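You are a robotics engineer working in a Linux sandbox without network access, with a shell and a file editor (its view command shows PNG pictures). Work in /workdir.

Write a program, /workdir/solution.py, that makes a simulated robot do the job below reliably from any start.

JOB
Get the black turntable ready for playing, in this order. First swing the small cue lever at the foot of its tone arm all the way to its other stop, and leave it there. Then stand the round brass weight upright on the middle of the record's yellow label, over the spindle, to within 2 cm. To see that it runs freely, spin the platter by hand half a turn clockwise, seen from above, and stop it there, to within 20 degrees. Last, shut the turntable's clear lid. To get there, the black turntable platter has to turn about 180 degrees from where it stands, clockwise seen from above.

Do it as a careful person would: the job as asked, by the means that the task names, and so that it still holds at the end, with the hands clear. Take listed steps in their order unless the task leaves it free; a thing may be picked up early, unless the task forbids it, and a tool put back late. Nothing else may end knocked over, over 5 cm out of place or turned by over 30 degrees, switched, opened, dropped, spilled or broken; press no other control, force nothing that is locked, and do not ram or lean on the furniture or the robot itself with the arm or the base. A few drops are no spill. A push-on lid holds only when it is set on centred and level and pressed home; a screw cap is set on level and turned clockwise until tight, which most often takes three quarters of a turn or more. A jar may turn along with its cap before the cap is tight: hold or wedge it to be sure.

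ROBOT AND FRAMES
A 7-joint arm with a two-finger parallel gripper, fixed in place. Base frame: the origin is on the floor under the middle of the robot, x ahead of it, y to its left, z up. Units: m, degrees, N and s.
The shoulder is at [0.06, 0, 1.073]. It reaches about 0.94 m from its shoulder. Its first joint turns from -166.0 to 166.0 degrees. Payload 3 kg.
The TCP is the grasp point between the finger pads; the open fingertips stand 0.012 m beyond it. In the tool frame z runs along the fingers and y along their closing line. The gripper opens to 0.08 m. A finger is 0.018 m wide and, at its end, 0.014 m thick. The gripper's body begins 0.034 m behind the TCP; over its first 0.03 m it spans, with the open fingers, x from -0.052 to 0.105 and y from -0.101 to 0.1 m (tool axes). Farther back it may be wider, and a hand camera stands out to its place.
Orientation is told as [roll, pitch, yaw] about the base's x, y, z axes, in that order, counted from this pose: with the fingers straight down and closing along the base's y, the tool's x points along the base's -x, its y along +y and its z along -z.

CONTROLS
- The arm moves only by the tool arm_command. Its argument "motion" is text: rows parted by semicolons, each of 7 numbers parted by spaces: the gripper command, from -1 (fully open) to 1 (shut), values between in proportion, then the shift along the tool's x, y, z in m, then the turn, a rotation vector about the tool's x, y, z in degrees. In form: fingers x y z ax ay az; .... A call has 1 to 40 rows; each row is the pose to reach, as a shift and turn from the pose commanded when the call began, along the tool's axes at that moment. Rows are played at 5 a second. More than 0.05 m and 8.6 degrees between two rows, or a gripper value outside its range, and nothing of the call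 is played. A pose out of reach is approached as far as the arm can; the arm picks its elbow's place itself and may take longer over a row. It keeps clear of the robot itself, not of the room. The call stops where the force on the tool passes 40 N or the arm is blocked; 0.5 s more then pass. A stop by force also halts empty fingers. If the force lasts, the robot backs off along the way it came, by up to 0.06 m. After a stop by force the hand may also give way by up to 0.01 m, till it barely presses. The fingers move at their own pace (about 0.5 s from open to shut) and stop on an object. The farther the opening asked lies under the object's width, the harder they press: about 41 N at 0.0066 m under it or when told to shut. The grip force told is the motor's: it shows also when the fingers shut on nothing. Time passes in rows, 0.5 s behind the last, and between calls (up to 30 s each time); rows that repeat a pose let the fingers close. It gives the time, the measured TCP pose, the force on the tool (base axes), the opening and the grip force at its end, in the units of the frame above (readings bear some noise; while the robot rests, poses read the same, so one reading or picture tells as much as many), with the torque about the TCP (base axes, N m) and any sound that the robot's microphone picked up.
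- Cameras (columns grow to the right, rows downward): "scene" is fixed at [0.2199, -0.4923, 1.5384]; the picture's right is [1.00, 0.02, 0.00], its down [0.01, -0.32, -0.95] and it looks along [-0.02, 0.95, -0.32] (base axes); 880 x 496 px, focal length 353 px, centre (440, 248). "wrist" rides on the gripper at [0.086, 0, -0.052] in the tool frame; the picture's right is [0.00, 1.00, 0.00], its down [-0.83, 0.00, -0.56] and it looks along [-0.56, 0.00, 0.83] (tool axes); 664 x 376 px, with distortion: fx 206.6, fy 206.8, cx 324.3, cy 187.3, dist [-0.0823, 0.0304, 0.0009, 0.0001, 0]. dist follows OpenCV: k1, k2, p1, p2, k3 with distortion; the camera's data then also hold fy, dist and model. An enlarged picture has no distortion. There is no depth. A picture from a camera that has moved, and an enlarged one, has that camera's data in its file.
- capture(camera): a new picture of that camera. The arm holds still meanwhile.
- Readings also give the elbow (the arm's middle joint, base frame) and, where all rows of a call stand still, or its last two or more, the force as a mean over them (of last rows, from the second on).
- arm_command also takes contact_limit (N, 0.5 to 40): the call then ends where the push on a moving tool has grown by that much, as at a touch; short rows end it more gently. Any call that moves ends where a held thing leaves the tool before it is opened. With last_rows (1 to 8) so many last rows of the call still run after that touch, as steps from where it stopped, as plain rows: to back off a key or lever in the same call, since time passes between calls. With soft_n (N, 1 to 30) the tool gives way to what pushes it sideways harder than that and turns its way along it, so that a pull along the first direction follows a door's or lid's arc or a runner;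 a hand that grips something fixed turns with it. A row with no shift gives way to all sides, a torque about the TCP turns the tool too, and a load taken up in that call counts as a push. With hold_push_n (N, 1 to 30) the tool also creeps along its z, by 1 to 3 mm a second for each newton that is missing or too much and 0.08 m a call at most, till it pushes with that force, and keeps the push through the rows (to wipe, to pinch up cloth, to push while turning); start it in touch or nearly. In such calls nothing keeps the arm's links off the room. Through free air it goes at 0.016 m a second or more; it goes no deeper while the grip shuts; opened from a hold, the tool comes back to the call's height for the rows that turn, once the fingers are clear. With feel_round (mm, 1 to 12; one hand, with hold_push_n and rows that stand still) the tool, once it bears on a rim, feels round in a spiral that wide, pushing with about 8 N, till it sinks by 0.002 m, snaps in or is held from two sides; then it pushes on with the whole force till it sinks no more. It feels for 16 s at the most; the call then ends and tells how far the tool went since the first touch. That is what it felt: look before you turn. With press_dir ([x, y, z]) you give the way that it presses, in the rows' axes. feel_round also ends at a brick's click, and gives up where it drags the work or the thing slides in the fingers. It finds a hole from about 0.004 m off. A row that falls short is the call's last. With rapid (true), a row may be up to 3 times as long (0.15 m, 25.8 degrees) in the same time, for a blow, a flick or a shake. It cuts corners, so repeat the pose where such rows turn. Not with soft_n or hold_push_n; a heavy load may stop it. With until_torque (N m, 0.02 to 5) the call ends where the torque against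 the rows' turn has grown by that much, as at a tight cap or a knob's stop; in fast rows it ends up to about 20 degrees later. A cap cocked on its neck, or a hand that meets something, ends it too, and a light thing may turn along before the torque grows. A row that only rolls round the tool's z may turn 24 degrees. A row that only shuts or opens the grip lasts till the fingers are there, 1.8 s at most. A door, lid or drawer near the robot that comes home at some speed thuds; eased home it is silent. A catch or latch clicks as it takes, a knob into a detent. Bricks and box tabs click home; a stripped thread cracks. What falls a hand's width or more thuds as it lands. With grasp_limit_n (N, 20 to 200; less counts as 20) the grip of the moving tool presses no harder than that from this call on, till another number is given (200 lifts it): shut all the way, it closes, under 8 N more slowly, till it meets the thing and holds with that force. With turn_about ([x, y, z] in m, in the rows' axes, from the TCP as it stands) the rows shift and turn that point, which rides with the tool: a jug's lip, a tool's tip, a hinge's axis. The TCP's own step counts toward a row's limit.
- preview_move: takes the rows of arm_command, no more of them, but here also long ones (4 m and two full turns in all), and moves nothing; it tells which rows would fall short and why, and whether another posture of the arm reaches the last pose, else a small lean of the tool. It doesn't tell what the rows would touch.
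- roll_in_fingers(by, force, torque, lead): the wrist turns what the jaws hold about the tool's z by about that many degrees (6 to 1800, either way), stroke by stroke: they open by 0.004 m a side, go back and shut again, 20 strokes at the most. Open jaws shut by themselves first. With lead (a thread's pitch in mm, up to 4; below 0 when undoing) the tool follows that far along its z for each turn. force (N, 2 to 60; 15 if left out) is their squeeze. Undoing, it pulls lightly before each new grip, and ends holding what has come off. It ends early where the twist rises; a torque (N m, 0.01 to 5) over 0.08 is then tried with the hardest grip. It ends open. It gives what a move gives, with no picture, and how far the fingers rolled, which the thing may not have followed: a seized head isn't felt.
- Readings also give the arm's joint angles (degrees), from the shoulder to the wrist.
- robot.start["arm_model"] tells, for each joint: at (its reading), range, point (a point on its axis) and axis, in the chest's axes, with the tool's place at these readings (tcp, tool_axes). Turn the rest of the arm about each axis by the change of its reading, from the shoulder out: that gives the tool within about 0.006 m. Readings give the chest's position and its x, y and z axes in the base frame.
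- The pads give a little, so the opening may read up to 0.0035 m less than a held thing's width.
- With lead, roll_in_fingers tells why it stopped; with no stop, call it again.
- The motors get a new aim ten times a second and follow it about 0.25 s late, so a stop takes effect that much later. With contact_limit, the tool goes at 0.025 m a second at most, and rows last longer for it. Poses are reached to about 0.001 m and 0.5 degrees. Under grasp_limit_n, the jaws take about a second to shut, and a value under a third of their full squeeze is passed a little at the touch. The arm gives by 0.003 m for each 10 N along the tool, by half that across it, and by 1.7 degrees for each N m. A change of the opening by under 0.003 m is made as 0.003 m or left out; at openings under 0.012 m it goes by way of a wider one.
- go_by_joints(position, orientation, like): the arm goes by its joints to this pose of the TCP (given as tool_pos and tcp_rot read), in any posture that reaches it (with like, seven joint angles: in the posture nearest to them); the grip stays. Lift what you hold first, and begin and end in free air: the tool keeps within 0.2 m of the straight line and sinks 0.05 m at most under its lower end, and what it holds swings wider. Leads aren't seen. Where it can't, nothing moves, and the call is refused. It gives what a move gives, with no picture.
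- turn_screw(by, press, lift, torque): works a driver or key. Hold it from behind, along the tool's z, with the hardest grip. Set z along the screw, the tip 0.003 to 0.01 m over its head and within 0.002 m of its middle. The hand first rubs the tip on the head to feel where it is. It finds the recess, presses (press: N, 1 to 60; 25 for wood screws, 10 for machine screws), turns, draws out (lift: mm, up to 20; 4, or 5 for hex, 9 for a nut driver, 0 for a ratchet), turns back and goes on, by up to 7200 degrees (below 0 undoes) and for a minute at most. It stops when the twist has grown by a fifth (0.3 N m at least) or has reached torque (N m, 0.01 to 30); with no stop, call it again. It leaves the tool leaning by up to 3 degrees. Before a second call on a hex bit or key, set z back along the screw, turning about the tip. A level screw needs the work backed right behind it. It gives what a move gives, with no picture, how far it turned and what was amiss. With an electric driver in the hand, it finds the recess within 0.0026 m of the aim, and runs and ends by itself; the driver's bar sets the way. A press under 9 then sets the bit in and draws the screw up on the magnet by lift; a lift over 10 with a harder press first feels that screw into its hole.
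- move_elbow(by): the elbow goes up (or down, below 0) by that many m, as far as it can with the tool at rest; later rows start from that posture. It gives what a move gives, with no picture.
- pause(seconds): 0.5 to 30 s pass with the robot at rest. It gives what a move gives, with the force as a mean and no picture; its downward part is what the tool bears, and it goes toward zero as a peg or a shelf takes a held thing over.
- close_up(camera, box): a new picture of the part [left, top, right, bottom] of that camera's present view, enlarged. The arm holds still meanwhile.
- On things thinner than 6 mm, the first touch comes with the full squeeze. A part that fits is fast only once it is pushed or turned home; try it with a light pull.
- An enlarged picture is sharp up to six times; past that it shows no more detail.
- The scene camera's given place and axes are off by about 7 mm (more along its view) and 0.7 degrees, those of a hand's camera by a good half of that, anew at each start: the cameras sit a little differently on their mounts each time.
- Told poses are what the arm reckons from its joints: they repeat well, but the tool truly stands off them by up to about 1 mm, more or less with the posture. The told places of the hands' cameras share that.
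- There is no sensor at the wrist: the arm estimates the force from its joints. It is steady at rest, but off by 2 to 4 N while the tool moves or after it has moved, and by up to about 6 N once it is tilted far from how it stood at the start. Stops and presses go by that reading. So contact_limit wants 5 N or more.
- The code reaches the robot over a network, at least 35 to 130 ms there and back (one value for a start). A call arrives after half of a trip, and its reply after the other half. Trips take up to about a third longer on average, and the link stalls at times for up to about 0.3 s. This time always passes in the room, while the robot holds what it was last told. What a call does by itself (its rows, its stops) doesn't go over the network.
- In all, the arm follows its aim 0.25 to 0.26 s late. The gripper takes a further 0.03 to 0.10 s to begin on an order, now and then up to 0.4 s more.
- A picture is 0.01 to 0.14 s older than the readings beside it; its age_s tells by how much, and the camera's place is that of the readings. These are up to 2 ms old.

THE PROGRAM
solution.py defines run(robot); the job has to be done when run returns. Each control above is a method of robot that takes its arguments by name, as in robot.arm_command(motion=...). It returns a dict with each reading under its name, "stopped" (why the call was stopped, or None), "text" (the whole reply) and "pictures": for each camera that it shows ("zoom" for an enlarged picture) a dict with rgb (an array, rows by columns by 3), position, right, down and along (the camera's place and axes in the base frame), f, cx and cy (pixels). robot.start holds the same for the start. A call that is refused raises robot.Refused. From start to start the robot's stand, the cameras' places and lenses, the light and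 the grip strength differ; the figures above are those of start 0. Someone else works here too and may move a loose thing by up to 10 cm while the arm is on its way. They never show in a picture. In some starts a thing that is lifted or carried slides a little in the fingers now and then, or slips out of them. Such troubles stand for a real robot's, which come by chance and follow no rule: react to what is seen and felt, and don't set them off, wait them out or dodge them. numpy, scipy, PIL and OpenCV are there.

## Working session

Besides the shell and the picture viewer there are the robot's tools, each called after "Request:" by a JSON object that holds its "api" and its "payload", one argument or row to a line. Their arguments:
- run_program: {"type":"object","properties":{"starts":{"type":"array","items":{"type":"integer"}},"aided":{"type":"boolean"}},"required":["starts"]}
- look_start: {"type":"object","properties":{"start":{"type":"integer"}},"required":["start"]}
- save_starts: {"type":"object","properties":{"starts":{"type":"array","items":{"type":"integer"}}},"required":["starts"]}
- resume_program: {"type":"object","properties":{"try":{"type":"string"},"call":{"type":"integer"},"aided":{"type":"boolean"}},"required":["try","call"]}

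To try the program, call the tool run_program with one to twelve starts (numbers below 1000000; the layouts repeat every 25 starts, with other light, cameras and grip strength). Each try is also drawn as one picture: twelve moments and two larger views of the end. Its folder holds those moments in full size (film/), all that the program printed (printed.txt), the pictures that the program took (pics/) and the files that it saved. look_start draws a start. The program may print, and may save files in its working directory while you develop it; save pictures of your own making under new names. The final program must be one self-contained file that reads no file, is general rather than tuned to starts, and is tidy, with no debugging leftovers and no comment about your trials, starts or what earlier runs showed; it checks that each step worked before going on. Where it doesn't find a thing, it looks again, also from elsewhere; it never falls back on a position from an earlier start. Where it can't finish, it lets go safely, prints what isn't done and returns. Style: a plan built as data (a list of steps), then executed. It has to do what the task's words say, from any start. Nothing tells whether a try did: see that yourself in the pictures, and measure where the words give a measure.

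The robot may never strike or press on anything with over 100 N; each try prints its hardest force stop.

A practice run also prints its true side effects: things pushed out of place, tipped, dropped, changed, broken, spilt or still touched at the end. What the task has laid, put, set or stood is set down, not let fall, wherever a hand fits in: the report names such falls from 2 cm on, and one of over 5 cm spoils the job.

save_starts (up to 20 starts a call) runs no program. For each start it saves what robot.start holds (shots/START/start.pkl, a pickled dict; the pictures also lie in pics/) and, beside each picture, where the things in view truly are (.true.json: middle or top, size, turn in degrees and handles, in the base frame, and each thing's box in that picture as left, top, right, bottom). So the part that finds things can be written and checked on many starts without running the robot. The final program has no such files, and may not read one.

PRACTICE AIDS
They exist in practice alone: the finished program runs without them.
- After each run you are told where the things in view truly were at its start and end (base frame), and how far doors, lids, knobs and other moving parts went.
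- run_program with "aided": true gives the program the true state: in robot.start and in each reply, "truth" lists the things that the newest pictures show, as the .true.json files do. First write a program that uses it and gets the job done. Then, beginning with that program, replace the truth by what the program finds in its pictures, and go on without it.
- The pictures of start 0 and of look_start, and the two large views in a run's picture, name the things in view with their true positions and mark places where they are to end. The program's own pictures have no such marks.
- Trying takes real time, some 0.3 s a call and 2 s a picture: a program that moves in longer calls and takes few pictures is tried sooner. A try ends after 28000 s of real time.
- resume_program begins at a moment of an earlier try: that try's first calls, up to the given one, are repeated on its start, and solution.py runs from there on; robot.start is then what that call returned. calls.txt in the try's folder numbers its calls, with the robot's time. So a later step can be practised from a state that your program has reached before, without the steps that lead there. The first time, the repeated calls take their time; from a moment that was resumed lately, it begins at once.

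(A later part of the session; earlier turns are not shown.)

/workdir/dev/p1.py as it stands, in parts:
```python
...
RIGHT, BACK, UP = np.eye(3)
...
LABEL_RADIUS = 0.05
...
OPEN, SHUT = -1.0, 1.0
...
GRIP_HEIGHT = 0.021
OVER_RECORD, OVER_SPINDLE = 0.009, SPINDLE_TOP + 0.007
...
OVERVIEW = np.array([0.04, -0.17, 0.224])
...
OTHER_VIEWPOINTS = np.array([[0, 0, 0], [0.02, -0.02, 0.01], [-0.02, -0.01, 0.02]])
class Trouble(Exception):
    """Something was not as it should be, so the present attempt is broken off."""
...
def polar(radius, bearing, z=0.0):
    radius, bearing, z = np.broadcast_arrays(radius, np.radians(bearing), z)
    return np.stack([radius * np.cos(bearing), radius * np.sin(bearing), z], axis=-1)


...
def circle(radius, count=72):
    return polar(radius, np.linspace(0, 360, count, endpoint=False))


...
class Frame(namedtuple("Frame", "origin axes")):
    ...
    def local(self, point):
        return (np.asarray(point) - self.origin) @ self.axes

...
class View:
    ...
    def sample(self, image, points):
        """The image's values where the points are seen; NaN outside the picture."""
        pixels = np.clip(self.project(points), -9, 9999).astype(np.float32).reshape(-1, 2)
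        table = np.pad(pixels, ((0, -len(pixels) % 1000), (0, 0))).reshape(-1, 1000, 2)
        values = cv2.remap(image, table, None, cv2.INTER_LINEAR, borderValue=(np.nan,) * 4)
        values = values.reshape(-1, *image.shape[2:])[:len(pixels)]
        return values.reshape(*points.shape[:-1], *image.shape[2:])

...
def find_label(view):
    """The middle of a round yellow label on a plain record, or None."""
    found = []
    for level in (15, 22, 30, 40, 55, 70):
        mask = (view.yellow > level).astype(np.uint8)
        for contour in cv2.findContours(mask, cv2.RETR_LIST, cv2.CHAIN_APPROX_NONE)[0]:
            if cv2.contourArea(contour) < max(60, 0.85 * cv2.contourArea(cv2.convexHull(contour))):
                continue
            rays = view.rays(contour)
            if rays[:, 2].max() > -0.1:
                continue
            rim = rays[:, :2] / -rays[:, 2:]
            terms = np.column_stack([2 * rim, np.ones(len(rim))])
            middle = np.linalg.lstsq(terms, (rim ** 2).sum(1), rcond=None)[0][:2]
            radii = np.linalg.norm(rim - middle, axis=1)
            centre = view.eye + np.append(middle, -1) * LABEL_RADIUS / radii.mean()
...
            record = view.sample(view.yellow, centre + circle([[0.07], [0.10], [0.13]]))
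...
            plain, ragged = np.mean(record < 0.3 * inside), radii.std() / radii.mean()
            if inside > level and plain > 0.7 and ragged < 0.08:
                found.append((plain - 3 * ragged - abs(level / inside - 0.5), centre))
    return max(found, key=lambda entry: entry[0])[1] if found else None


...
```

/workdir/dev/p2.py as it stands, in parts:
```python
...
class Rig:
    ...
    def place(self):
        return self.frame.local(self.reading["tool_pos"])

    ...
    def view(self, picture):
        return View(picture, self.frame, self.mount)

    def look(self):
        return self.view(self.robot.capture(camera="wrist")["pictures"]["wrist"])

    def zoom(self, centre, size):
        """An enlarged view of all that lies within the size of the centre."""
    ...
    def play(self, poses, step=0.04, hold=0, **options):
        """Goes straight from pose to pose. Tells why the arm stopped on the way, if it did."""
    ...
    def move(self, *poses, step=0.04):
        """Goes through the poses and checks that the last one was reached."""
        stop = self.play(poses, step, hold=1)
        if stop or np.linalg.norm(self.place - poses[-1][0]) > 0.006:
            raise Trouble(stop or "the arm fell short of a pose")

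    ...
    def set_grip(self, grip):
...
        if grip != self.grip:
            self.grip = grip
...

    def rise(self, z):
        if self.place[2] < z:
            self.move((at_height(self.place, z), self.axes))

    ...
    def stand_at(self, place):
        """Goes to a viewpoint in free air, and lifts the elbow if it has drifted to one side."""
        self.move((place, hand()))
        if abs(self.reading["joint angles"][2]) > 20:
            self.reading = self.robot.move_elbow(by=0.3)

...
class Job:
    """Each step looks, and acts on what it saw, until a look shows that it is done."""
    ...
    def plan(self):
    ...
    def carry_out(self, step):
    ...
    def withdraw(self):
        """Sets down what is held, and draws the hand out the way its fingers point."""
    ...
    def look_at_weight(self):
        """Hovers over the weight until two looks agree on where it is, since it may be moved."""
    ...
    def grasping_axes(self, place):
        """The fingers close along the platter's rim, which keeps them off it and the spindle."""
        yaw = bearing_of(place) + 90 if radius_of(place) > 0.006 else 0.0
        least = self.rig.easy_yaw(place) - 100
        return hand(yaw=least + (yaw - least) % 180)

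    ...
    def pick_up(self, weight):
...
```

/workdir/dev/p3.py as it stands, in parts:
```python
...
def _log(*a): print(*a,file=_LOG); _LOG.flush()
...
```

```bash
cd /workdir
python - <<'E'
s=open('dev/p2.py').read()
old='''        if grip != self.grip:
            self.grip = grip
            self.play([(self.place, self.axes)], hold=3)
'''
new='''        """Opens or shuts the fingers; a stop halts them on their way, so they are told again."""
        if grip != self.grip:
            self.grip = grip
            if all(self.play([(self.place, self.axes)], hold=3) for _ in range(3)):
                raise Trouble("the fingers are hindered")
'''
assert old in s
s=s.replace(old,new)
open('dev/p2.py','w').write(s)
s=open('dev/p1.py').read()
old='''            inside = np.nanmedian(view.sample(view.yellow, centre + circle(0.75 * LABEL_RADIUS)))
            record = view.sample(view.yellow, centre + circle([[0.07], [0.10], [0.13]]))
'''
new='''            label = view.sample(view.yellow, centre + circle(0.75 * LABEL_RADIUS))
            record = view.sample(view.yellow, centre + circle([[0.07], [0.10], [0.13]]))
            inside = np.median(np.nan_to_num(label))
'''
assert old in s
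s=s.replace(old,new)
open('dev/p1.py','w').write(s)
E
cat > dev/e11.py <<'E'

def run(robot):
    job=Job(robot); plan=job.plan(); rig=job.rig
    job.carry_out(plan[0])
    k=int(round(robot.start['joint angles'][0]*10))
    spots=CASES[KEY.get(k,0)]
    def truth():
        d=robot.capture(camera='wrist'); t=d['truth']; t=t['things'] if isinstance(t,dict) else t
        w=[x for x in t if x['name']=='brass weight']
        return w and (np.round(rig.frame.local(w[0]['centre'])*1e3),w[0]['tilt'])
    for r,b in spots:
        job.setbacks=0
        try:
            job.pick_up(job.look_at_weight())
            z=OVER_SPINDLE if r<0.04 else OVER_RECORD
            rig.rise(OVER_SPINDLE+GRIP_HEIGHT)
            rig.move((polar(r,b,rig.place[2]),rig.axes),(polar(r,b,z+GRIP_HEIGHT),rig.axes),step=0.02)
        except Trouble as e: print('setup',e)
        job.withdraw() if not rig.holds_weight else (rig.set_grip(OPEN),job.withdraw())
        print('DROP',r,b,truth()); _log('DROP',r,b)
        ok=job.carry_out(plan[2]); print(' ->',ok,truth())
        if not ok: break
KEY={563:0,371:1,493:2,323:3}
CASES=[[(0.012,233),(0.02,233),(0.006,233),(0.152,233)],[(0.016,233),(0.009,100),(0.004,0),(0.158,233)],[(0.023,233),(0.008,233),(0.147,233),(0.165,233)],[(0.014,180),(0.018,270),(0.176,233),(0.171,233)]]
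E
cat dev/p1.py dev/p2.py dev/p3.py dev/e11.py > solution.py
```

```text
(no output)
```

Request:
{"api": "run_program", "payload": {
  "starts": [101,0,1,2],
  "aided": true
}}

```text
start 101: the program ran to its end; ended at 278 s after 222 calls; force stops 0; side effects: none; picture: runs/024_start101/film.png
truly, at the start (base frame, m): brass weight middle [0.02, 0.496, 0.986], turned -45.0 degrees; middle of the black turntable's record top [0.237, 0.526, 0.996], turned -45.0 degrees; black turntable platter middle [0.237, 0.526, 0.981], turned to -0.0 degrees (shut 0.0, open 360.0); turntable lid middle [0.396, 0.614, 1.188], turned to 75.0 degrees (shut 0.0, open 75.0)
truly, at the end (base frame, m): black turntable cue lever middle [0.438, 0.398, 0.985], turned to -0.0 degrees (shut 0.0, open 50.0); brass weight middle [0.226, 0.523, 1.022], turned -43.0 degrees; middle of the black turntable's record top [0.242, 0.526, 0.996], turned -41.0 degrees; black turntable platter middle [0.242, 0.526, 0.981], turned to -2.8 degrees (shut 0.0, open 360.0); turntable lid middle [0.399, 0.618, 1.188], turned to 75.0 degrees (shut 0.0, open 75.0); record middle [0.243, 0.526, 0.995], turned -41.0 degrees; black turntable middle [0.27, 0.482, 0.952], turned -44.0 degrees; black turntable arm tube middle [0.453, 0.457, 1.022], turned to -0.1 degrees (shut 0.0, open 14.0); black turntable tonearm middle [0.458, 0.463, 1.016], turned to 0.0 degrees (shut 0.0, open 51.0); black turntable speed key middle [0.248, 0.279, 0.98], slid to -0.0 (shut 0.0, open 0.002); black turntable start key middle [0.277, 0.251, 0.98], slid to -0.0 (shut 0.0, open 0.002); stylus box lid middle [-0.02, 0.598, 0.916], turned to -0.0 degrees (shut 0.0, open 105.0); disc tray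 middle [0.117, 0.507, 0.726], slid to 0.0 (shut 0.0, open 0.15); disc player middle [0.265, 0.477, 0.698], turned -45.0 degrees
truly, parts that move: black turntable platter turns from 0 (shut) to 360 (open) degrees: -0 at the start, -2.8 to 0.2 on the way, -2.8 at the end; turntable lid turns from 0 (shut) to 75 (open) degrees: 75 at the start, 75 to 75 on the way, 75 at the end; black turntable cue lever turns from 0 (shut) to 50 (open) degrees: -0 at the start, -0 to -0 on the way, -0 at the end; black turntable speed key slides from 0 (shut) to 2 (open) mm: -0 at the start, -0 to -0 on the way, -0 at the end; black turntable start key slides from 0 (shut) to 2 (open) mm: -0 at the start, -0 to -0 on the way, -0 at the end; black turntable arm tube turns from 0 (shut) to 14 (open) degrees: -0.1 at the start, -0.1 to -0.1 on the way, -0.1 at the end; black turntable tonearm turns from 0 (shut) to 51 (open) degrees: -0 at the start, -0 to -0 on the way, 0 at the end; stylus box lid turns from 0 (shut) to 105 (open) degrees: -0 at the start, -0 to -0 on the way, -0 at the end
DROP 0.012 233 (array([-14., -16.,  24.]), 16)
stand the weight over the spindle: stopped in row 9: the arm was blocked (hand on something outside); the commanded pose is now the measured one
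stand the weight over the spindle: stopped in row 9: the arm was blocked (hand on something outside); the commanded pose is now the measured one
stand the weight over the spindle: the weight hangs askew in the fingers
 -> True (array([-1., -0., 19.]), 0)
DROP 0.02 233 (array([-14., -24.,  23.]), 13)
stand the weight over the spindle: the weight hangs askew in the fingers
 -> True (array([-1., -0., 19.]), 0)
DROP 0.006 233 (array([-10., -12.,  25.]), 20)
stand the weight over the spindle: stopped in row 9: the arm was blocked (hand on something outside); the commanded pose is now the measured one
stand the weight over the spindle: stopped in row 10: the arm was blocked (hand on something outside); the commanded pose is now the measured one
stand the weight over the spindle: stopped in row 9: the arm was blocked (hand on something outside); the commanded pose is now the measured one
stand the weight over the spindle: stopped in row 8: the arm was blocked (hand on something outside); the commanded pose is now the measured one
stand the weight over the spindle: stopped in row 9: the arm was blocked; the commanded pose is now the measured one
stand the weight over the spindle: stopped in row 9: the arm was blocked (hand on something outside); the commanded pose is now the measured one
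drawing back: stopped in row 2: the arm was blocked; the commanded pose is now the measured one
stand the weight over the spindle: stopped in row 9: the arm was blocked (hand on something outside); the commanded pose is now the measured one
stand the weight over the spindle: stopped in row 9: the arm was blocked; the commanded pose is now the measured one
drawing back: stopped in row 2: the arm was blocked; the commanded pose is now the measured one
stand the weight over the spindle: the weight was not seen standing still
 -> False (array([ -6., -11.,  25.]), 19)

start 0: the program ran to its end; ended at 112 s after 76 calls; force stops 0; side effects: none; picture: runs/024_start0/film.png
truly, at the start (base frame, m): brass weight middle [-0.015, 0.602, 0.986], turned -45.0 degrees; middle of the black turntable's record top [0.202, 0.632, 0.996], turned -45.0 degrees; black turntable platter middle [0.202, 0.632, 0.981], turned to -0.0 degrees (shut 0.0, open 360.0); turntable lid middle [0.361, 0.72, 1.188], turned to 75.0 degrees (shut 0.0, open 75.0)
truly, at the end (base frame, m): black turntable cue lever middle [0.395, 0.499, 0.985], turned to -0.0 degrees (shut 0.0, open 50.0); brass weight middle [0.183, 0.631, 1.021], turned -47.0 degrees; middle of the black turntable's record top [0.202, 0.632, 0.996], turned -45.0 degrees; black turntable platter middle [0.202, 0.632, 0.981], turned to -0.1 degrees (shut 0.0, open 360.0); turntable lid middle [0.361, 0.72, 1.188], turned to 75.0 degrees (shut 0.0, open 75.0); black turntable arm tube middle [0.411, 0.558, 1.022], turned to -0.1 degrees (shut 0.0, open 14.0); black turntable tonearm middle [0.417, 0.564, 1.016], turned to 0.0 degrees (shut 0.0, open 51.0); record middle [0.202, 0.632, 0.995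], turned -45.0 degrees; black turntable start key middle [0.231, 0.356, 0.98], slid to -0.0 (shut 0.0, open 0.002); black turntable speed key middle [0.202, 0.385, 0.98], slid to -0.0 (shut 0.0, open 0.002); black turntable middle [0.228, 0.588, 0.952], turned -45.0 degrees
truly, parts that move: black turntable platter turns from 0 (shut) to 360 (open) degrees: -0 at the start, -0.1 to -0 on the way, -0.1 at the end; turntable lid turns from 0 (shut) to 75 (open) degrees: 75 at the start, 75 to 75 on the way, 75 at the end; black turntable speed key slides from 0 (shut) to 2 (open) mm: -0 at the start, -0 to -0 on the way, -0 at the end; black turntable start key slides from 0 (shut) to 2 (open) mm: -0 at the start, -0 to -0 on the way, -0 at the end; black turntable arm tube turns from 0 (shut) to 14 (open) degrees: -0.1 at the start, -0.1 to -0.1 on the way, -0.1 at the end; black turntable tonearm turns from 0 (shut) to 51 (open) degrees: -0 at the start, -0 to -0 on the way, 0 at the end; stylus box lid turns from 0 (shut) to 105 (open) degrees: -0 at the start, -0 to -0 on the way, -0 at the end; disc tray slides from 0 (shut) to 150 (open) mm: 0 at the start, 0 to 0 on the way, 0 at the end
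DROP 0.016 233 (array([-12., -15.,  25.]), 17)
stand the weight over the spindle: stopped in row 8: the arm was blocked (hand on something outside); the commanded pose is now the measured one
drawing back: stopped in row 2: the arm was blocked; the commanded pose is now the measured one
stand the weight over the spindle: stopped in row 9: the arm was blocked; the commanded pose is now the measured one
drawing back: stopped in row 2: the arm was blocked; the commanded pose is now the measured one
stand the weight over the spindle: stopped in row 10: the arm was blocked (hand on something outside); the commanded pose is now the measured one
drawing back: stopped in row 2: the arm was blocked; the commanded pose is now the measured one
stand the weight over the spindle: stopped in row 8: the arm was blocked (hand on something outside); the commanded pose is now the measured one
stand the weight over the spindle: stopped in row 9: the arm was blocked; the commanded pose is now the measured one
stand the weight over the spindle: stopped in row 10: the arm was blocked (hand on something outside); the commanded pose is now the measured one
stand the weight over the spindle: stopped in row 8: the arm was blocked; the commanded pose is now the measured one
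drawing back: stopped in row 2: the arm was blocked; the commanded pose is now the measured one
stand the weight over the spindle: stopped in row 9: the arm was blocked (hand on something outside); the commanded pose is now the measured one
stand the weight over the spindle: stopped in row 10: the arm was blocked (hand on something outside); the commanded pose is now the measured one
 -> False (array([-13., -15.,  25.]), 17)

start 1: the program ran to its end; ended at 202 s after 163 calls; force stops 0; side effects: turntable lid is still touched; picture: runs/024_start1/film.png
truly, at the start (base frame, m): brass weight middle [0.021, 0.496, 0.986], turned -45.0 degrees; middle of the black turntable's record top [0.238, 0.526, 0.996], turned -45.0 degrees; black turntable platter middle [0.238, 0.526, 0.981], turned to -0.0 degrees (shut 0.0, open 360.0); turntable lid middle [0.396, 0.614, 1.188], turned to 75.0 degrees (shut 0.0, open 75.0)
truly, at the end (base frame, m): black turntable cue lever middle [0.433, 0.395, 0.985], turned to -0.0 degrees (shut 0.0, open 50.0); brass weight middle [0.221, 0.524, 1.021], turned -46.0 degrees; middle of the black turntable's record top [0.239, 0.526, 0.996], turned -44.0 degrees; black turntable platter middle [0.239, 0.526, 0.981], turned to -0.8 degrees (shut 0.0, open 360.0); turntable lid middle [0.397, 0.615, 1.188], turned to 75.0 degrees (shut 0.0, open 75.0); black turntable arm tube middle [0.449, 0.454, 1.022], turned to -0.1 degrees (shut 0.0, open 14.0); black turntable tonearm middle [0.454, 0.459, 1.016], turned to 0.1 degrees (shut 0.0, open 51.0); black turntable middle [0.266, 0.482, 0.952], turned -44.0 degrees; black turntable start key middle [0.27, 0.25, 0.98], slid to -0.0 (shut 0.0, open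 0.002); record middle [0.239, 0.526, 0.995], turned -44.0 degrees; black turntable speed key middle [0.241, 0.278, 0.98], slid to -0.0 (shut 0.0, open 0.002); disc player middle [0.265, 0.477, 0.698], turned -45.0 degrees
truly, parts that move: black turntable platter turns from 0 (shut) to 360 (open) degrees: -0 at the start, -1.2 to -0 on the way, -0.8 at the end; turntable lid turns from 0 (shut) to 75 (open) degrees: 75 at the start, 75 to 75 on the way, 75 at the end; black turntable speed key slides from 0 (shut) to 2 (open) mm: -0 at the start, -0 to -0 on the way, -0 at the end; black turntable start key slides from 0 (shut) to 2 (open) mm: -0 at the start, -0 to -0 on the way, -0 at the end; black turntable arm tube turns from 0 (shut) to 14 (open) degrees: -0.1 at the start, -0.1 to -0.1 on the way, -0.1 at the end; black turntable tonearm turns from 0 (shut) to 51 (open) degrees: -0 at the start, -0 to 0.1 on the way, 0.1 at the end; stylus box lid turns from 0 (shut) to 105 (open) degrees: -0 at the start, -0 to -0 on the way, -0 at the end; disc tray slides from 0 (shut) to 150 (open) mm: 0 at the start, 0 to 0 on the way, 0 at the end
DROP 0.023 233 (array([-16., -19.,  24.]), 13)
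stand the weight over the spindle: the weight was not found
stand the weight over the spindle: the weight was not seen standing still
stand the weight over the spindle: the weight was not found
stand the weight over the spindle: the weight hangs askew in the fingers
 -> True (array([-1.,  1., 20.]), 0)
DROP 0.008 233 (array([-11., -13.,  25.]), 17)
stand the weight over the spindle: stopped in row 9: the arm was blocked; the commanded pose is now the measured one
stand the weight over the spindle: stopped in row 9: the arm was blocked; the commanded pose is now the measured one
stand the weight over the spindle: stopped in row 4: the arm was blocked; the commanded pose is now the measured one
drawing back: stopped in row 2: the arm was blocked (hand on something outside); the commanded pose is now the measured one
stand the weight over the spindle: stopped in row 2: the arm was blocked (hand on something outside); the commanded pose is now the measured one
drawing back: stopped in row 2: the arm was blocked (hand on something outside); the commanded pose is now the measured one
stand the weight over the spindle: stopped in row 2: the arm was blocked (hand on something outside); the commanded pose is now the measured one
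drawing back: stopped in row 2: the arm was blocked (hand on something outside); the commanded pose is now the measured one
stand the weight over the spindle: stopped in row 2: the arm was blocked; the commanded pose is now the measured one
drawing back: stopped in row 2: the arm was blocked; the commanded pose is now the measured one
stand the weight over the spindle: stopped in row 2: the arm was blocked; the commanded pose is now the measured one
drawing back: stopped in row 2: the arm was blocked; the commanded pose is now the measured one
stand the weight over the spindle: stopped in row 2: the arm was blocked (hand on something outside); the commanded pose is now the measured one
drawing back: stopped in row 2: the arm was blocked (hand on something outside); the commanded pose is now the measured one
stand the weight over the spindle: stopped in row 2: the arm was blocked (hand on something outside); the commanded pose is now the measured one
drawing back: stopped in row 2: the arm was blocked (hand on something outside); the commanded pose is now the measured one
 -> False (array([-11., -12.,  25.]), 17)

start 2: the program ran to its end; ended at 108 s after 74 calls; force stops 0; side effects: none; picture: runs/024_start2/film.png
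truly, at the start (base frame, m): brass weight middle [-0.015, 0.531, 0.986], turned -45.0 degrees; middle of the black turntable's record top [0.202, 0.561, 0.996], turned -45.0 degrees; black turntable platter middle [0.202, 0.561, 0.981], turned to -0.0 degrees (shut 0.0, open 360.0); turntable lid middle [0.361, 0.649, 1.188], turned to 75.0 degrees (shut 0.0, open 75.0)
truly, at the end (base frame, m): black turntable cue lever middle [0.394, 0.428, 0.985], turned to -0.0 degrees (shut 0.0, open 50.0); brass weight middle [0.186, 0.576, 1.021], turned -46.0 degrees; middle of the black turntable's record top [0.202, 0.561, 0.996], turned -45.0 degrees; black turntable platter middle [0.202, 0.561, 0.981], turned to -0.1 degrees (shut 0.0, open 360.0); turntable lid middle [0.361, 0.65, 1.188], turned to 75.0 degrees (shut 0.0, open 75.0); black turntable arm tube middle [0.411, 0.488, 1.022], turned to -0.1 degrees (shut 0.0, open 14.0); black turntable tonearm middle [0.416, 0.493, 1.016], turned to 0.0 degrees (shut 0.0, open 51.0); record middle [0.202, 0.562, 0.995], turned -45.0 degrees; black turntable speed key middle [0.202, 0.314, 0.98], slid to -0.0 (shut 0.0, open 0.002); black turntable middle [0.228, 0.517, 0.952], turned -45.0 degrees; black turntable start key middle [0.23, 0.286, 0.98], slid to -0.0 (shut 0.0, open 0.002)
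truly, parts that move: black turntable platter turns from 0 (shut) to 360 (open) degrees: -0 at the start, -0.1 to -0 on the way, -0.1 at the end; turntable lid turns from 0 (shut) to 75 (open) degrees: 75 at the start, 75 to 75 on the way, 75 at the end; black turntable cue lever turns from 0 (shut) to 50 (open) degrees: -0 at the start, -0 to -0 on the way, -0 at the end; black turntable speed key slides from 0 (shut) to 2 (open) mm: -0 at the start, -0 to -0 on the way, -0 at the end; black turntable start key slides from 0 (shut) to 2 (open) mm: -0 at the start, -0 to -0 on the way, -0 at the end; black turntable arm tube turns from 0 (shut) to 14 (open) degrees: -0.1 at the start, -0.1 to -0.1 on the way, -0.1 at the end; black turntable tonearm turns from 0 (shut) to 51 (open) degrees: -0 at the start, -0 to -0 on the way, 0 at the end; stylus box lid turns from 0 (shut) to 105 (open) degrees: -0 at the start, -0 to -0 on the way, -0 at the end
DROP 0.014 180 (array([-21.,   0.,  24.]), 15)
stand the weight over the spindle: stopped in row 9: the arm was blocked (hand on something outside); the commanded pose is now the measured one
stand the weight over the spindle: stopped in row 9: the arm was blocked (hand on something outside); the commanded pose is now the measured one
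drawing back: stopped in row 1: the arm was blocked (hand on something outside); the commanded pose is now the measured one
stand the weight over the spindle: stopped in row 9: the arm was blocked (hand on something outside); the commanded pose is now the measured one
stand the weight over the spindle: stopped in row 9: the arm was blocked (hand on something outside); the commanded pose is now the measured one
stand the weight over the spindle: stopped in row 9: the arm was blocked (hand on something outside); the commanded pose is now the measured one
stand the weight over the spindle: stopped in row 9: the arm was blocked (hand on something outside); the commanded pose is now the measured one
stand the weight over the spindle: stopped in row 9: the arm was blocked (hand on something outside); the commanded pose is now the measured one
stand the weight over the spindle: stopped in row 9: the arm was blocked (hand on something outside); the commanded pose is now the measured one
stand the weight over the spindle: stopped in row 9: the arm was blocked (hand on something outside); the commanded pose is now the measured one
 -> False (array([-22.,  -1.,  24.]), 15)
```

```bash
cd /workdir; awk '/DROP/{f=1} f' runs/024_start0/log.txt | cut -c1-170 | head -16; echo; awk '/DROP/{f=1} f' runs/024_start1/log.txt | cut -c1-130 | head -32
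```

```text
DROP 0.016 233
t47.6 [  40.5 -169.5  224.4] F [-0.3, -0.6, -0.5] w0.0796 q [ 49 -16  30 111   8  83  32]   
pic 13
  > spot_weight [-186.  151.  -30.]
t51.1 [-96.8  23.  131.2] F [-0.1, 0.3, -0.6] w0.0796 q [ 62  38  34  60 -20  87  16]  stopped in row 8: the arm was blocked (hand on something outside); the 
t52.0 [-98.4  22.8 135.2] F [0.7, -0.7, -1.0] w0.0796 q [ 63  38  34  59 -20  88  15]  stopped in row 2: the arm was blocked; the commanded pose is now the m 
t54.5 [  60.4 -190.   233.9] F [-0.4, -0.3, 0.8] w0.0796 q [ 46 -22  31 114  11  85  29]   
pic 14
  > spot_weight [-172.  148.  -30.]
t58.7 [-89.2  22.8 128.3] F [0.3, -1.4, 0.9] w0.0796 q [73 33 14 64 -8 84  9]  stopped in row 9: the arm was blocked; the commanded pose is now the m 
t59.6 [-90.7  22.2 129.5] F [0.1, -1.5, 0.0] w0.0796 q [73 33 14 64 -8 84  9]  stopped in row 2: the arm was blocked; the commanded pose is now the m 
t61.9 [  20.3 -179.4  243.7] F [0.0, -0.3, -0.4] w0.0796 q [ 70 -12  15 107   3  85  39]   
pic 15
  > spot_weight [291. 131. -30.]
t65.0 [198.   25.2 124.5] F [-2.6, -2.2, -2.0] w0.0796 q [ 54   6   6 103  -1  71  59]  stopped in row 10: the arm was blocked (hand on something outside); th 
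t66.1 [197.2  24.6 127.8] F [-0.9, -1.1, 0.6] w0.0796 q [ 54   6   6 103  -1  71  59]  stopped in row 2: the arm was blocked; the commanded pose is now the m 

DROP 0.023 233
t43.9 [  39.9 -170.1  223.9] F [-0.6, 0.2, 1.5] w0.0794 q [ 46 -35  23 127  13  86  19]   
pic 13
  > spot_weight [ 28. -22.   0.]
t47.5 [ 28.  -21.1  94.4] F [-1.3, 0.1, 2.1] w0.0794 q [ 59  -5  10 122   1  63 -28]   
pic 14
  > find_weight None
pic 15
  > spot_weight [-179.  -37.  -30.]
t50.7 [-178.9  -37.3   64.5] F [0.1, -0.7, 0.9] w0.0794 q [ 68  15  21 102  -6  65 -55]   
pic 16
  > find_weight None
pic 17
t53.5 [-178.6  -37.   125.2] F [-1.5, 0.0, 1.1] w0.0794 q [ 68  13  22  95  -5  73 -56]   
t56.9 [  59.9 -190.6  232.6] F [-0.8, 0.2, 0.8] w0.0794 q [ 57 -37  13 129   8  87  23]   
pic 18
  > spot_weight [ 29. -21.   0.]
t59.4 [ 28.8 -20.6  94.1] F [-0.6, -0.9, 0.1] w0.0794 q [ 61  -5   8 121   1  64 -31]   
pic 19
  > find_weight None
pic 20
  > spot_weight [-17. -21.   0.]
t63.5 [-17.8 -21.4  94.2] F [-0.9, -0.1, 1.0] w0.0794 q [ 59  -2  15 118   0  64  68]   
pic 21
  > find_weight W([-12.4 -17.2   4.5],[ -8.7 -10.1])
t65.2 [-15.3 -20.3  98.2] F [-0.7, 0.2, 0.4] w0.0794 q [ 59  -2  14 117   1  65  64]   
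pic 22
  > find_weight None
pic 23
  > spot_weight [194.  22. -30.]
t68.1 [194.6  21.2  64. ] F [-0.6, -0.6, 0.9] w0.0794 q [ 46  -4   5 125   0  59  89]   
pic 24
```

View /workdir/runs/024_start1/film.png

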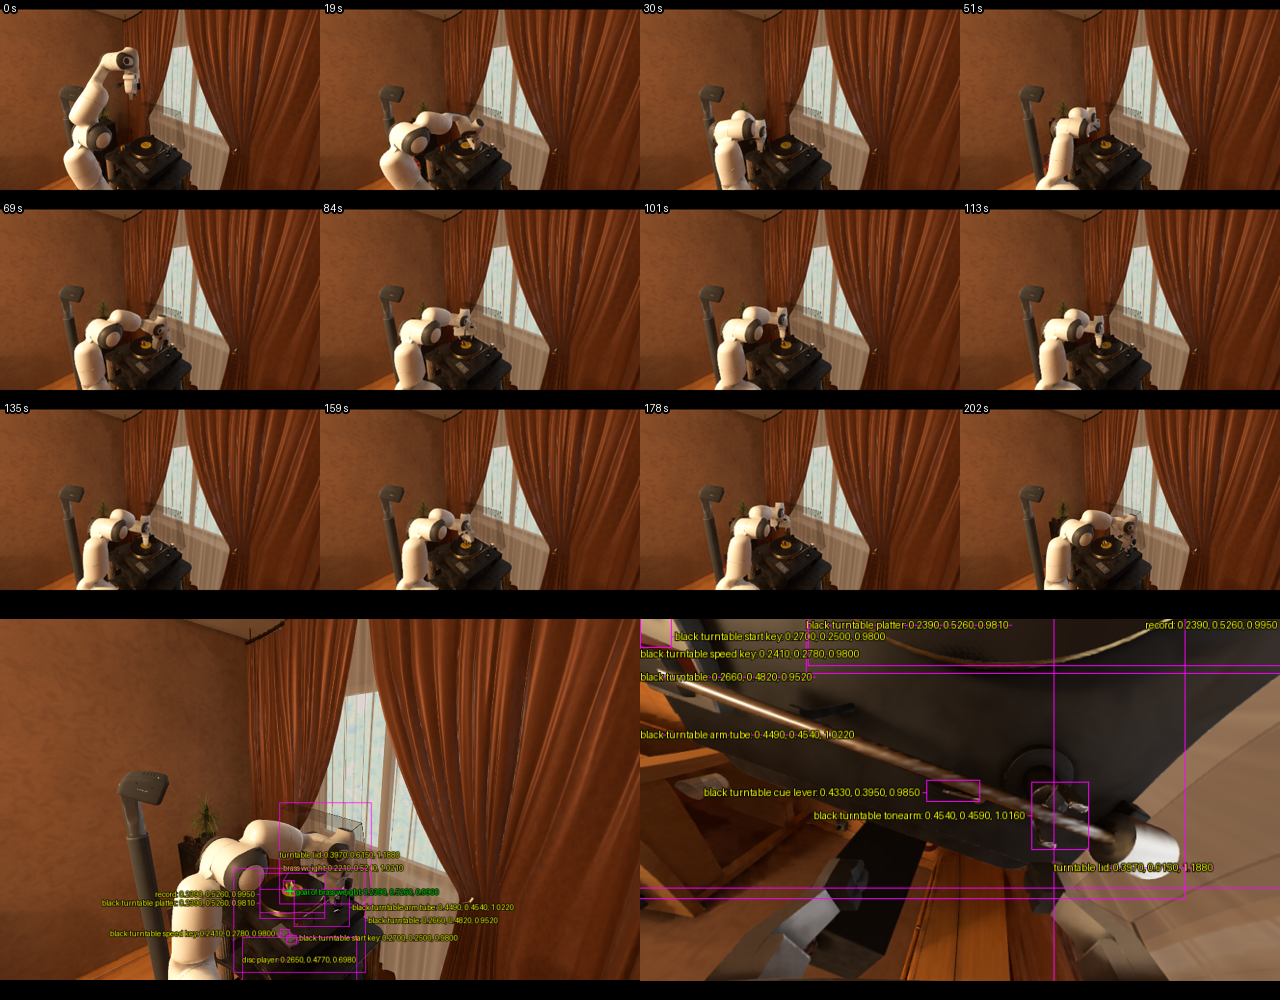

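```bash
cd /workdir
cat > dev/e12.py <<'E'

def run(robot):
    job=Job(robot); plan=job.plan(); rig=job.rig
    job.carry_out(plan[0])
    r=KEY[int(round(robot.start['joint angles'][0]*10))]
    def truth():
        d=robot.capture(camera='wrist'); t=d['truth']; t=t['things'] if isinstance(t,dict) else t
        w=[x for x in t if x['name']=='brass weight']
        return w and (np.round(rig.frame.local(w[0]['centre'])*1e3),w[0]['tilt'],w[0]['yaw'])
    job.pick_up(job.look_at_weight())
    rig.move((polar(r,233,rig.place[2]),rig.axes),step=0.02)
    rig.set_grip(OPEN); job.withdraw()
    for k in range(3):
        rig.stand_at(OVERVIEW+OTHER_VIEWPOINTS[k]); rig.look()
    t=truth(); print('DROP',r,t); _log('DROP',r,t)
    if t:
        over=t[0]/1e3
        for d in ([0,0,0],[0.003,-0.002,0]):
            rig.move((over+d+0.073*UP,job.grasping_axes(over))); rig.zoom(over,0.04)
KEY={563:0.153,371:0.157,493:0.161,323:0.165,670:0.169,234:0.150}
E
cat dev/p1.py dev/p2.py dev/p3.py dev/e12.py > solution.py
```

```text
(no output)
```

Request:
{"api": "run_program", "payload": {
  "starts": [101,0,1,2,5,6],
  "aided": true
}}

```text
start 101: the program ran to its end; ended at 46 s after 43 calls; force stops 0; side effects: record weight tipped; brass weight was let fall 3 cm into its place; picture: runs/025_start101/film.png
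truly, at the start (base frame, m): brass weight middle [0.02, 0.496, 0.986], turned -45.0 degrees; middle of the black turntable's record top [0.237, 0.526, 0.996], turned -45.0 degrees; black turntable platter middle [0.237, 0.526, 0.981], turned to -0.0 degrees (shut 0.0, open 360.0); turntable lid middle [0.396, 0.614, 1.188], turned to 75.0 degrees (shut 0.0, open 75.0)
truly, at the end (base frame, m): brass weight middle [0.038, 0.5, 0.988], turned -80.0 degrees; middle of the black turntable's record top [0.237, 0.526, 0.996], turned -45.0 degrees; black turntable platter middle [0.237, 0.526, 0.981], turned to -0.0 degrees (shut 0.0, open 360.0); turntable lid middle [0.396, 0.614, 1.188], turned to 75.0 degrees (shut 0.0, open 75.0); stylus box lid middle [-0.02, 0.598, 0.916], turned to -0.0 degrees (shut 0.0, open 105.0); stylus box middle [-0.019, 0.599, 0.899], turned -45.0 degrees; record middle [0.237, 0.526, 0.995], turned -45.0 degrees; black turntable middle [0.264, 0.482, 0.952], turned -45.0 degrees; black turntable speed key middle [0.237, 0.279, 0.98], slid to -0.0 (shut 0.0, open 0.002); disc tray middle [0.117, 0.507, 0.726], slid to 0.0 (shut 0.0, open 0.15); black turntable start key middle [0.266, 0.25, 0.98], slid to -0.0 (shut 0.0, open 0.002); black turntable arm tube middle [0.447, 0.452, 1.022], turned to -0.1 degrees (shut 0.0, open 14.0); black turntable tonearm middle [0.452, 0.458, 1.016], turned to 0.0 degrees (shut 0.0, open 51.0); disc player middle [0.265, 0.477, 0.698], turned -45.0 degrees
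truly, parts that move: black turntable platter turns from 0 (shut) to 360 (open) degrees: -0 at the start, -0 to -0 on the way, -0 at the end; turntable lid turns from 0 (shut) to 75 (open) degrees: 75 at the start, 75 to 75 on the way, 75 at the end; black turntable cue lever turns from 0 (shut) to 50 (open) degrees: -0 at the start, -0 to -0 on the way, -0 at the end; black turntable speed key slides from 0 (shut) to 2 (open) mm: -0 at the start, -0 to -0 on the way, -0 at the end; black turntable start key slides from 0 (shut) to 2 (open) mm: -0 at the start, -0 to -0 on the way, -0 at the end; black turntable arm tube turns from 0 (shut) to 14 (open) degrees: -0.1 at the start, -0.1 to -0.1 on the way, -0.1 at the end; black turntable tonearm turns from 0 (shut) to 51 (open) degrees: -0 at the start, -0 to -0 on the way, 0 at the end; stylus box lid turns from 0 (shut) to 105 (open) degrees: -0 at the start, -0 to -0 on the way, -0 at the end
DROP 0.153 (array([-122., -160.,   -9.]), 90, -80.0)

start 0: the program ran to its end; ended at 52 s after 46 calls; force stops 0; side effects: record weight tipped; brass weight was let fall 3 cm into its place; picture: runs/025_start0/film.png
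truly, at the start (base frame, m): brass weight middle [-0.015, 0.602, 0.986], turned -45.0 degrees; middle of the black turntable's record top [0.202, 0.632, 0.996], turned -45.0 degrees; black turntable platter middle [0.202, 0.632, 0.981], turned to -0.0 degrees (shut 0.0, open 360.0); turntable lid middle [0.361, 0.72, 1.188], turned to 75.0 degrees (shut 0.0, open 75.0)
truly, at the end (base frame, m): brass weight middle [-0.007, 0.62, 0.988], turned -82.0 degrees; middle of the black turntable's record top [0.202, 0.632, 0.996], turned -44.0 degrees; black turntable platter middle [0.202, 0.632, 0.981], turned to -0.5 degrees (shut 0.0, open 360.0); turntable lid middle [0.361, 0.72, 1.188], turned to 75.0 degrees (shut 0.0, open 75.0); stylus box lid middle [-0.055, 0.704, 0.916], turned to -0.0 degrees (shut 0.0, open 105.0); stylus box middle [-0.054, 0.705, 0.899], turned -45.0 degrees; record middle [0.202, 0.632, 0.995], turned -44.0 degrees; black turntable middle [0.228, 0.588, 0.952], turned -45.0 degrees; black turntable speed key middle [0.202, 0.385, 0.98], slid to -0.0 (shut 0.0, open 0.002); disc tray middle [0.082, 0.613, 0.726], slid to 0.0 (shut 0.0, open 0.15); black turntable start key middle [0.231, 0.356, 0.98], slid to -0.0 (shut 0.0, open 0.002); black turntable arm tube middle [0.411, 0.558, 1.022], turned to -0.1 degrees (shut 0.0, open 14.0); black turntable tonearm middle [0.416, 0.564, 1.016], turned to 0.0 degrees (shut 0.0, open 51.0); disc player middle [0.23, 0.583, 0.698], turned -45.0 degrees
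truly, parts that move: black turntable platter turns from 0 (shut) to 360 (open) degrees: -0 at the start, -0.5 to -0 on the way, -0.5 at the end; turntable lid turns from 0 (shut) to 75 (open) degrees: 75 at the start, 75 to 75 on the way, 75 at the end; black turntable speed key slides from 0 (shut) to 2 (open) mm: -0 at the start, -0 to -0 on the way, -0 at the end; black turntable start key slides from 0 (shut) to 2 (open) mm: -0 at the start, -0 to -0 on the way, -0 at the end; black turntable arm tube turns from 0 (shut) to 14 (open) degrees: -0.1 at the start, -0.1 to -0.1 on the way, -0.1 at the end; black turntable tonearm turns from 0 (shut) to 51 (open) degrees: -0 at the start, -0 to -0 on the way, 0 at the end; stylus box lid turns from 0 (shut) to 105 (open) degrees: -0 at the start, -0 to -0 on the way, -0 at the end; disc tray slides from 0 (shut) to 150 (open) mm: 0 at the start, 0 to 0 on the way, 0 at the end
DROP 0.157 (array([-139., -158.,   -9.]), 90, -82.0)

start 1: the program ran to its end; ended at 48 s after 43 calls; force stops 0; side effects: record weight tipped; brass weight was let fall 3 cm into its place; picture: runs/025_start1/film.png
truly, at the start (base frame, m): brass weight middle [0.021, 0.496, 0.986], turned -45.0 degrees; middle of the black turntable's record top [0.238, 0.526, 0.996], turned -45.0 degrees; black turntable platter middle [0.238, 0.526, 0.981], turned to -0.0 degrees (shut 0.0, open 360.0); turntable lid middle [0.396, 0.614, 1.188], turned to 75.0 degrees (shut 0.0, open 75.0)
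truly, at the end (base frame, m): black turntable cue lever middle [0.43, 0.393, 0.985], turned to -0.0 degrees (shut 0.0, open 50.0); brass weight middle [0.034, 0.497, 0.988], turned -83.0 degrees; middle of the black turntable's record top [0.238, 0.526, 0.996], turned -45.0 degrees; black turntable platter middle [0.238, 0.526, 0.981], turned to 0.0 degrees (shut 0.0, open 360.0); turntable lid middle [0.396, 0.614, 1.188], turned to 75.0 degrees (shut 0.0, open 75.0); stylus box lid middle [-0.02, 0.598, 0.916], turned to -0.0 degrees (shut 0.0, open 105.0); stylus box middle [-0.019, 0.599, 0.899], turned -45.0 degrees; record middle [0.238, 0.526, 0.995], turned -45.0 degrees; black turntable middle [0.264, 0.482, 0.952], turned -45.0 degrees; black turntable speed key middle [0.238, 0.279, 0.98], slid to -0.0 (shut 0.0, open 0.002); black turntable start key middle [0.266, 0.25, 0.98], slid to -0.0 (shut 0.0, open 0.002); disc tray middle [0.118, 0.507, 0.726], slid to 0.0 (shut 0.0, open 0.15); black turntable arm tube middle [0.447, 0.452, 1.022], turned to -0.1 degrees (shut 0.0, open 14.0); black turntable tonearm middle [0.452, 0.457, 1.016], turned to 0.0 degrees (shut 0.0, open 51.0); disc player middle [0.265, 0.477, 0.698], turned -45.0 degrees
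truly, parts that move: black turntable platter turns from 0 (shut) to 360 (open) degrees: -0 at the start, -0 to -0 on the way, 0 at the end; turntable lid turns from 0 (shut) to 75 (open) degrees: 75 at the start, 75 to 75 on the way, 75 at the end; black turntable speed key slides from 0 (shut) to 2 (open) mm: -0 at the start, -0 to -0 on the way, -0 at the end; black turntable start key slides from 0 (shut) to 2 (open) mm: -0 at the start, -0 to -0 on the way, -0 at the end; black turntable arm tube turns from 0 (shut) to 14 (open) degrees: -0.1 at the start, -0.1 to -0.1 on the way, -0.1 at the end; black turntable tonearm turns from 0 (shut) to 51 (open) degrees: -0 at the start, -0 to -0 on the way, 0 at the end; stylus box lid turns from 0 (shut) to 105 (open) degrees: -0 at the start, -0 to -0 on the way, -0 at the end; disc tray slides from 0 (shut) to 150 (open) mm: 0 at the start, 0 to 0 on the way, 0 at the end
DROP 0.161 (array([-124., -163.,   -8.]), 90, -83.0)

start 2: the program ran to its end; ended at 48 s after 43 calls; force stops 0; side effects: record weight tipped; brass weight was let fall 3 cm into its place; picture: runs/025_start2/film.png
truly, at the start (base frame, m): brass weight middle [-0.015, 0.531, 0.986], turned -45.0 degrees; middle of the black turntable's record top [0.202, 0.561, 0.996], turned -45.0 degrees; black turntable platter middle [0.202, 0.561, 0.981], turned to -0.0 degrees (shut 0.0, open 360.0); turntable lid middle [0.361, 0.649, 1.188], turned to 75.0 degrees (shut 0.0, open 75.0)
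truly, at the end (base frame, m): black turntable cue lever middle [0.394, 0.428, 0.985], turned to -0.0 degrees (shut 0.0, open 50.0); brass weight middle [0.015, 0.497, 0.988], turned -79.0 degrees; middle of the black turntable's record top [0.202, 0.561, 0.996], turned -46.0 degrees; black turntable platter middle [0.202, 0.561, 0.981], turned to 0.8 degrees (shut 0.0, open 360.0); turntable lid middle [0.361, 0.649, 1.188], turned to 75.0 degrees (shut 0.0, open 75.0); record middle [0.203, 0.561, 0.995], turned -46.0 degrees; stylus box lid middle [-0.055, 0.634, 0.916], turned to -0.0 degrees (shut 0.0, open 105.0); stylus box middle [-0.054, 0.634, 0.899], turned -45.0 degrees; black turntable middle [0.228, 0.517, 0.952], turned -45.0 degrees; black turntable speed key middle [0.202, 0.314, 0.98], slid to -0.0 (shut 0.0, open 0.002); black turntable start key middle [0.231, 0.286, 0.98], slid to -0.0 (shut 0.0, open 0.002); disc tray middle [0.082, 0.542, 0.726], slid to 0.0 (shut 0.0, open 0.15); black turntable arm tube middle [0.411, 0.488, 1.022], turned to -0.1 degrees (shut 0.0, open 14.0); black turntable tonearm middle [0.416, 0.493, 1.016], turned to 0.0 degrees (shut 0.0, open 51.0); disc player middle [0.23, 0.513, 0.698], turned -45.0 degrees
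truly, parts that move: black turntable platter turns from 0 (shut) to 360 (open) degrees: -0 at the start, -0 to 0.8 on the way, 0.8 at the end; turntable lid turns from 0 (shut) to 75 (open) degrees: 75 at the start, 75 to 75 on the way, 75 at the end; black turntable speed key slides from 0 (shut) to 2 (open) mm: -0 at the start, -0 to -0 on the way, -0 at the end; black turntable start key slides from 0 (shut) to 2 (open) mm: -0 at the start, -0 to -0 on the way, -0 at the end; black turntable arm tube turns from 0 (shut) to 14 (open) degrees: -0.1 at the start, -0.1 to -0.1 on the way, -0.1 at the end; black turntable tonearm turns from 0 (shut) to 51 (open) degrees: -0 at the start, -0 to -0 on the way, 0 at the end; stylus box lid turns from 0 (shut) to 105 (open) degrees: -0 at the start, -0 to -0 on the way, -0 at the end; disc tray slides from 0 (shut) to 150 (open) mm: 0 at the start, 0 to 0 on the way, 0 at the end
DROP 0.165 (array([ -87., -177.,   -9.]), 90, -79.0)

start 5: the program ran to its end; ended at 46 s after 42 calls; force stops 0; side effects: record weight tipped; brass weight was let fall 3 cm into its place; picture: runs/025_start5/film.png
truly, at the start (base frame, m): brass weight middle [-0.015, 0.531, 0.986], turned -45.0 degrees; middle of the black turntable's record top [0.202, 0.561, 0.996], turned -45.0 degrees; black turntable platter middle [0.202, 0.561, 0.981], turned to -0.0 degrees (shut 0.0, open 360.0); turntable lid middle [0.361, 0.649, 1.188], turned to 75.0 degrees (shut 0.0, open 75.0)
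truly, at the end (base frame, m): black turntable cue lever middle [0.394, 0.428, 0.985], turned to -0.0 degrees (shut 0.0, open 50.0); brass weight middle [0.004, 0.535, 0.988], turned -82.0 degrees; middle of the black turntable's record top [0.202, 0.561, 0.996], turned -45.0 degrees; black turntable platter middle [0.202, 0.561, 0.981], turned to 0.0 degrees (shut 0.0, open 360.0); turntable lid middle [0.361, 0.649, 1.188], turned to 75.0 degrees (shut 0.0, open 75.0); stylus box lid middle [-0.055, 0.634, 0.916], turned to -0.0 degrees (shut 0.0, open 105.0); stylus box middle [-0.054, 0.634, 0.899], turned -45.0 degrees; record middle [0.202, 0.561, 0.995], turned -45.0 degrees; black turntable middle [0.228, 0.517, 0.952], turned -45.0 degrees; black turntable speed key middle [0.202, 0.314, 0.98], slid to -0.0 (shut 0.0, open 0.002); black turntable start key middle [0.231, 0.286, 0.98], slid to -0.0 (shut 0.0, open 0.002); disc tray middle [0.082, 0.542, 0.726], slid to 0.0 (shut 0.0, open 0.15); black turntable arm tube middle [0.411, 0.488, 1.022], turned to -0.1 degrees (shut 0.0, open 14.0); black turntable tonearm middle [0.416, 0.493, 1.016], turned to 0.0 degrees (shut 0.0, open 51.0); disc player middle [0.23, 0.513, 0.698], turned -45.0 degrees
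truly, parts that move: black turntable platter turns from 0 (shut) to 360 (open) degrees: -0 at the start, -0 to -0 on the way, 0 at the end; turntable lid turns from 0 (shut) to 75 (open) degrees: 75 at the start, 75 to 75 on the way, 75 at the end; black turntable speed key slides from 0 (shut) to 2 (open) mm: -0 at the start, -0 to -0 on the way, -0 at the end; black turntable start key slides from 0 (shut) to 2 (open) mm: -0 at the start, -0 to -0 on the way, -0 at the end; black turntable arm tube turns from 0 (shut) to 14 (open) degrees: -0.1 at the start, -0.1 to -0.1 on the way, -0.1 at the end; black turntable tonearm turns from 0 (shut) to 51 (open) degrees: -0 at the start, -0 to -0 on the way, 0 at the end; stylus box lid turns from 0 (shut) to 105 (open) degrees: -0 at the start, -0 to -0 on the way, -0 at the end; disc tray slides from 0 (shut) to 150 (open) mm: 0 at the start, 0 to 0 on the way, 0 at the end
DROP 0.169 (array([-122., -160.,   -8.]), 90, -82.0)

start 6: the program ran to its end; ended at 49 s after 48 calls; force stops 0; side effects: record weight tipped; brass weight was let fall 3 cm into its place; picture: runs/025_start6/film.png
truly, at the start (base frame, m): brass weight middle [-0.015, 0.602, 0.986], turned -45.0 degrees; middle of the black turntable's record top [0.202, 0.632, 0.996], turned -45.0 degrees; black turntable platter middle [0.202, 0.632, 0.981], turned to -0.0 degrees (shut 0.0, open 360.0); turntable lid middle [0.361, 0.72, 1.188], turned to 75.0 degrees (shut 0.0, open 75.0)
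truly, at the end (base frame, m): black turntable cue lever middle [0.394, 0.499, 0.985], turned to -0.0 degrees (shut 0.0, open 50.0); brass weight middle [-0.001, 0.605, 0.988], turned -81.0 degrees; middle of the black turntable's record top [0.202, 0.632, 0.996], turned -45.0 degrees; black turntable platter middle [0.202, 0.632, 0.981], turned to -0.1 degrees (shut 0.0, open 360.0); turntable lid middle [0.361, 0.72, 1.188], turned to 75.0 degrees (shut 0.0, open 75.0); stylus box lid middle [-0.055, 0.704, 0.916], turned to -0.0 degrees (shut 0.0, open 105.0); stylus box middle [-0.054, 0.705, 0.899], turned -45.0 degrees; record middle [0.202, 0.632, 0.995], turned -45.0 degrees; black turntable middle [0.228, 0.588, 0.952], turned -45.0 degrees; black turntable speed key middle [0.202, 0.385, 0.98], slid to -0.0 (shut 0.0, open 0.002); disc tray middle [0.082, 0.613, 0.726], slid to 0.0 (shut 0.0, open 0.15); black turntable start key middle [0.231, 0.356, 0.98], slid to -0.0 (shut 0.0, open 0.002); black turntable arm tube middle [0.411, 0.558, 1.022], turned to -0.1 degrees (shut 0.0, open 14.0); black turntable tonearm middle [0.416, 0.564, 1.016], turned to 0.0 degrees (shut 0.0, open 51.0); disc player middle [0.23, 0.583, 0.698], turned -45.0 degrees
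truly, parts that move: black turntable platter turns from 0 (shut) to 360 (open) degrees: -0 at the start, -0.1 to -0 on the way, -0.1 at the end; turntable lid turns from 0 (shut) to 75 (open) degrees: 75 at the start, 75 to 75 on the way, 75 at the end; black turntable speed key slides from 0 (shut) to 2 (open) mm: -0 at the start, -0 to -0 on the way, -0 at the end; black turntable start key slides from 0 (shut) to 2 (open) mm: -0 at the start, -0 to -0 on the way, -0 at the end; black turntable arm tube turns from 0 (shut) to 14 (open) degrees: -0.1 at the start, -0.1 to -0.1 on the way, -0.1 at the end; black turntable tonearm turns from 0 (shut) to 51 (open) degrees: -0 at the start, -0 to -0 on the way, 0 at the end; stylus box lid turns from 0 (shut) to 105 (open) degrees: -0 at the start, -0 to -0 on the way, -0 at the end; disc tray slides from 0 (shut) to 150 (open) mm: 0 at the start, 0 to 0 on the way, 0 at the end
DROP 0.15 (array([-125., -164.,   -9.]), 90, -81.0)
```

```bash
cd /workdir
cat dev/sheet.py | head -30; f(){ ls $1/p*.pkl | tail -$2 | head -1; }; python dev/sheet.py /tmp/a.png 3 440 0.7 $(f runs/025_start101 5) $(f runs/025_start101 2) $(f runs/025_start0 2) $(f runs/025_start2 2) $(f runs/025_start5 2) $(f runs/025_start6 2) runs/024_start1/p13.pkl runs/024_start1/p21.pkl runs/024_start1/p22.pkl
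```

```text
import sys,cv2,numpy as np,pickle
def load(f):
    if f.endswith('.pkl'): return np.ascontiguousarray(pickle.load(open(f,'rb'))['pic']['rgb'][:,:,::-1])
    return cv2.imread(f)
def sheet(files,n,w=664,gamma=1.0):
    L=[]
    for f in files:
        a=load(f) if isinstance(f,str) else f
        a=cv2.resize(a,(w,int(w*376/664)),interpolation=cv2.INTER_AREA if a.shape[1]>w else cv2.INTER_CUBIC)
        a=(255*(a/255.)**gamma).astype(np.uint8)
        if isinstance(f,str): cv2.putText(a,'/'.join(f.split('/')[-3:])[-40:],(3,12),0,0.4,(0,255,255),1)
        L.append(a)
    while len(L)%n: L.append(np.zeros_like(L[0]))
    return np.vstack([np.hstack(L[i:i+n]) for i in range(0,len(L),n)])
if __name__=='__main__':
    cv2.imwrite(sys.argv[1],sheet(sys.argv[5:],int(sys.argv[2]),int(sys.argv[3]),float(sys.argv[4])))
```

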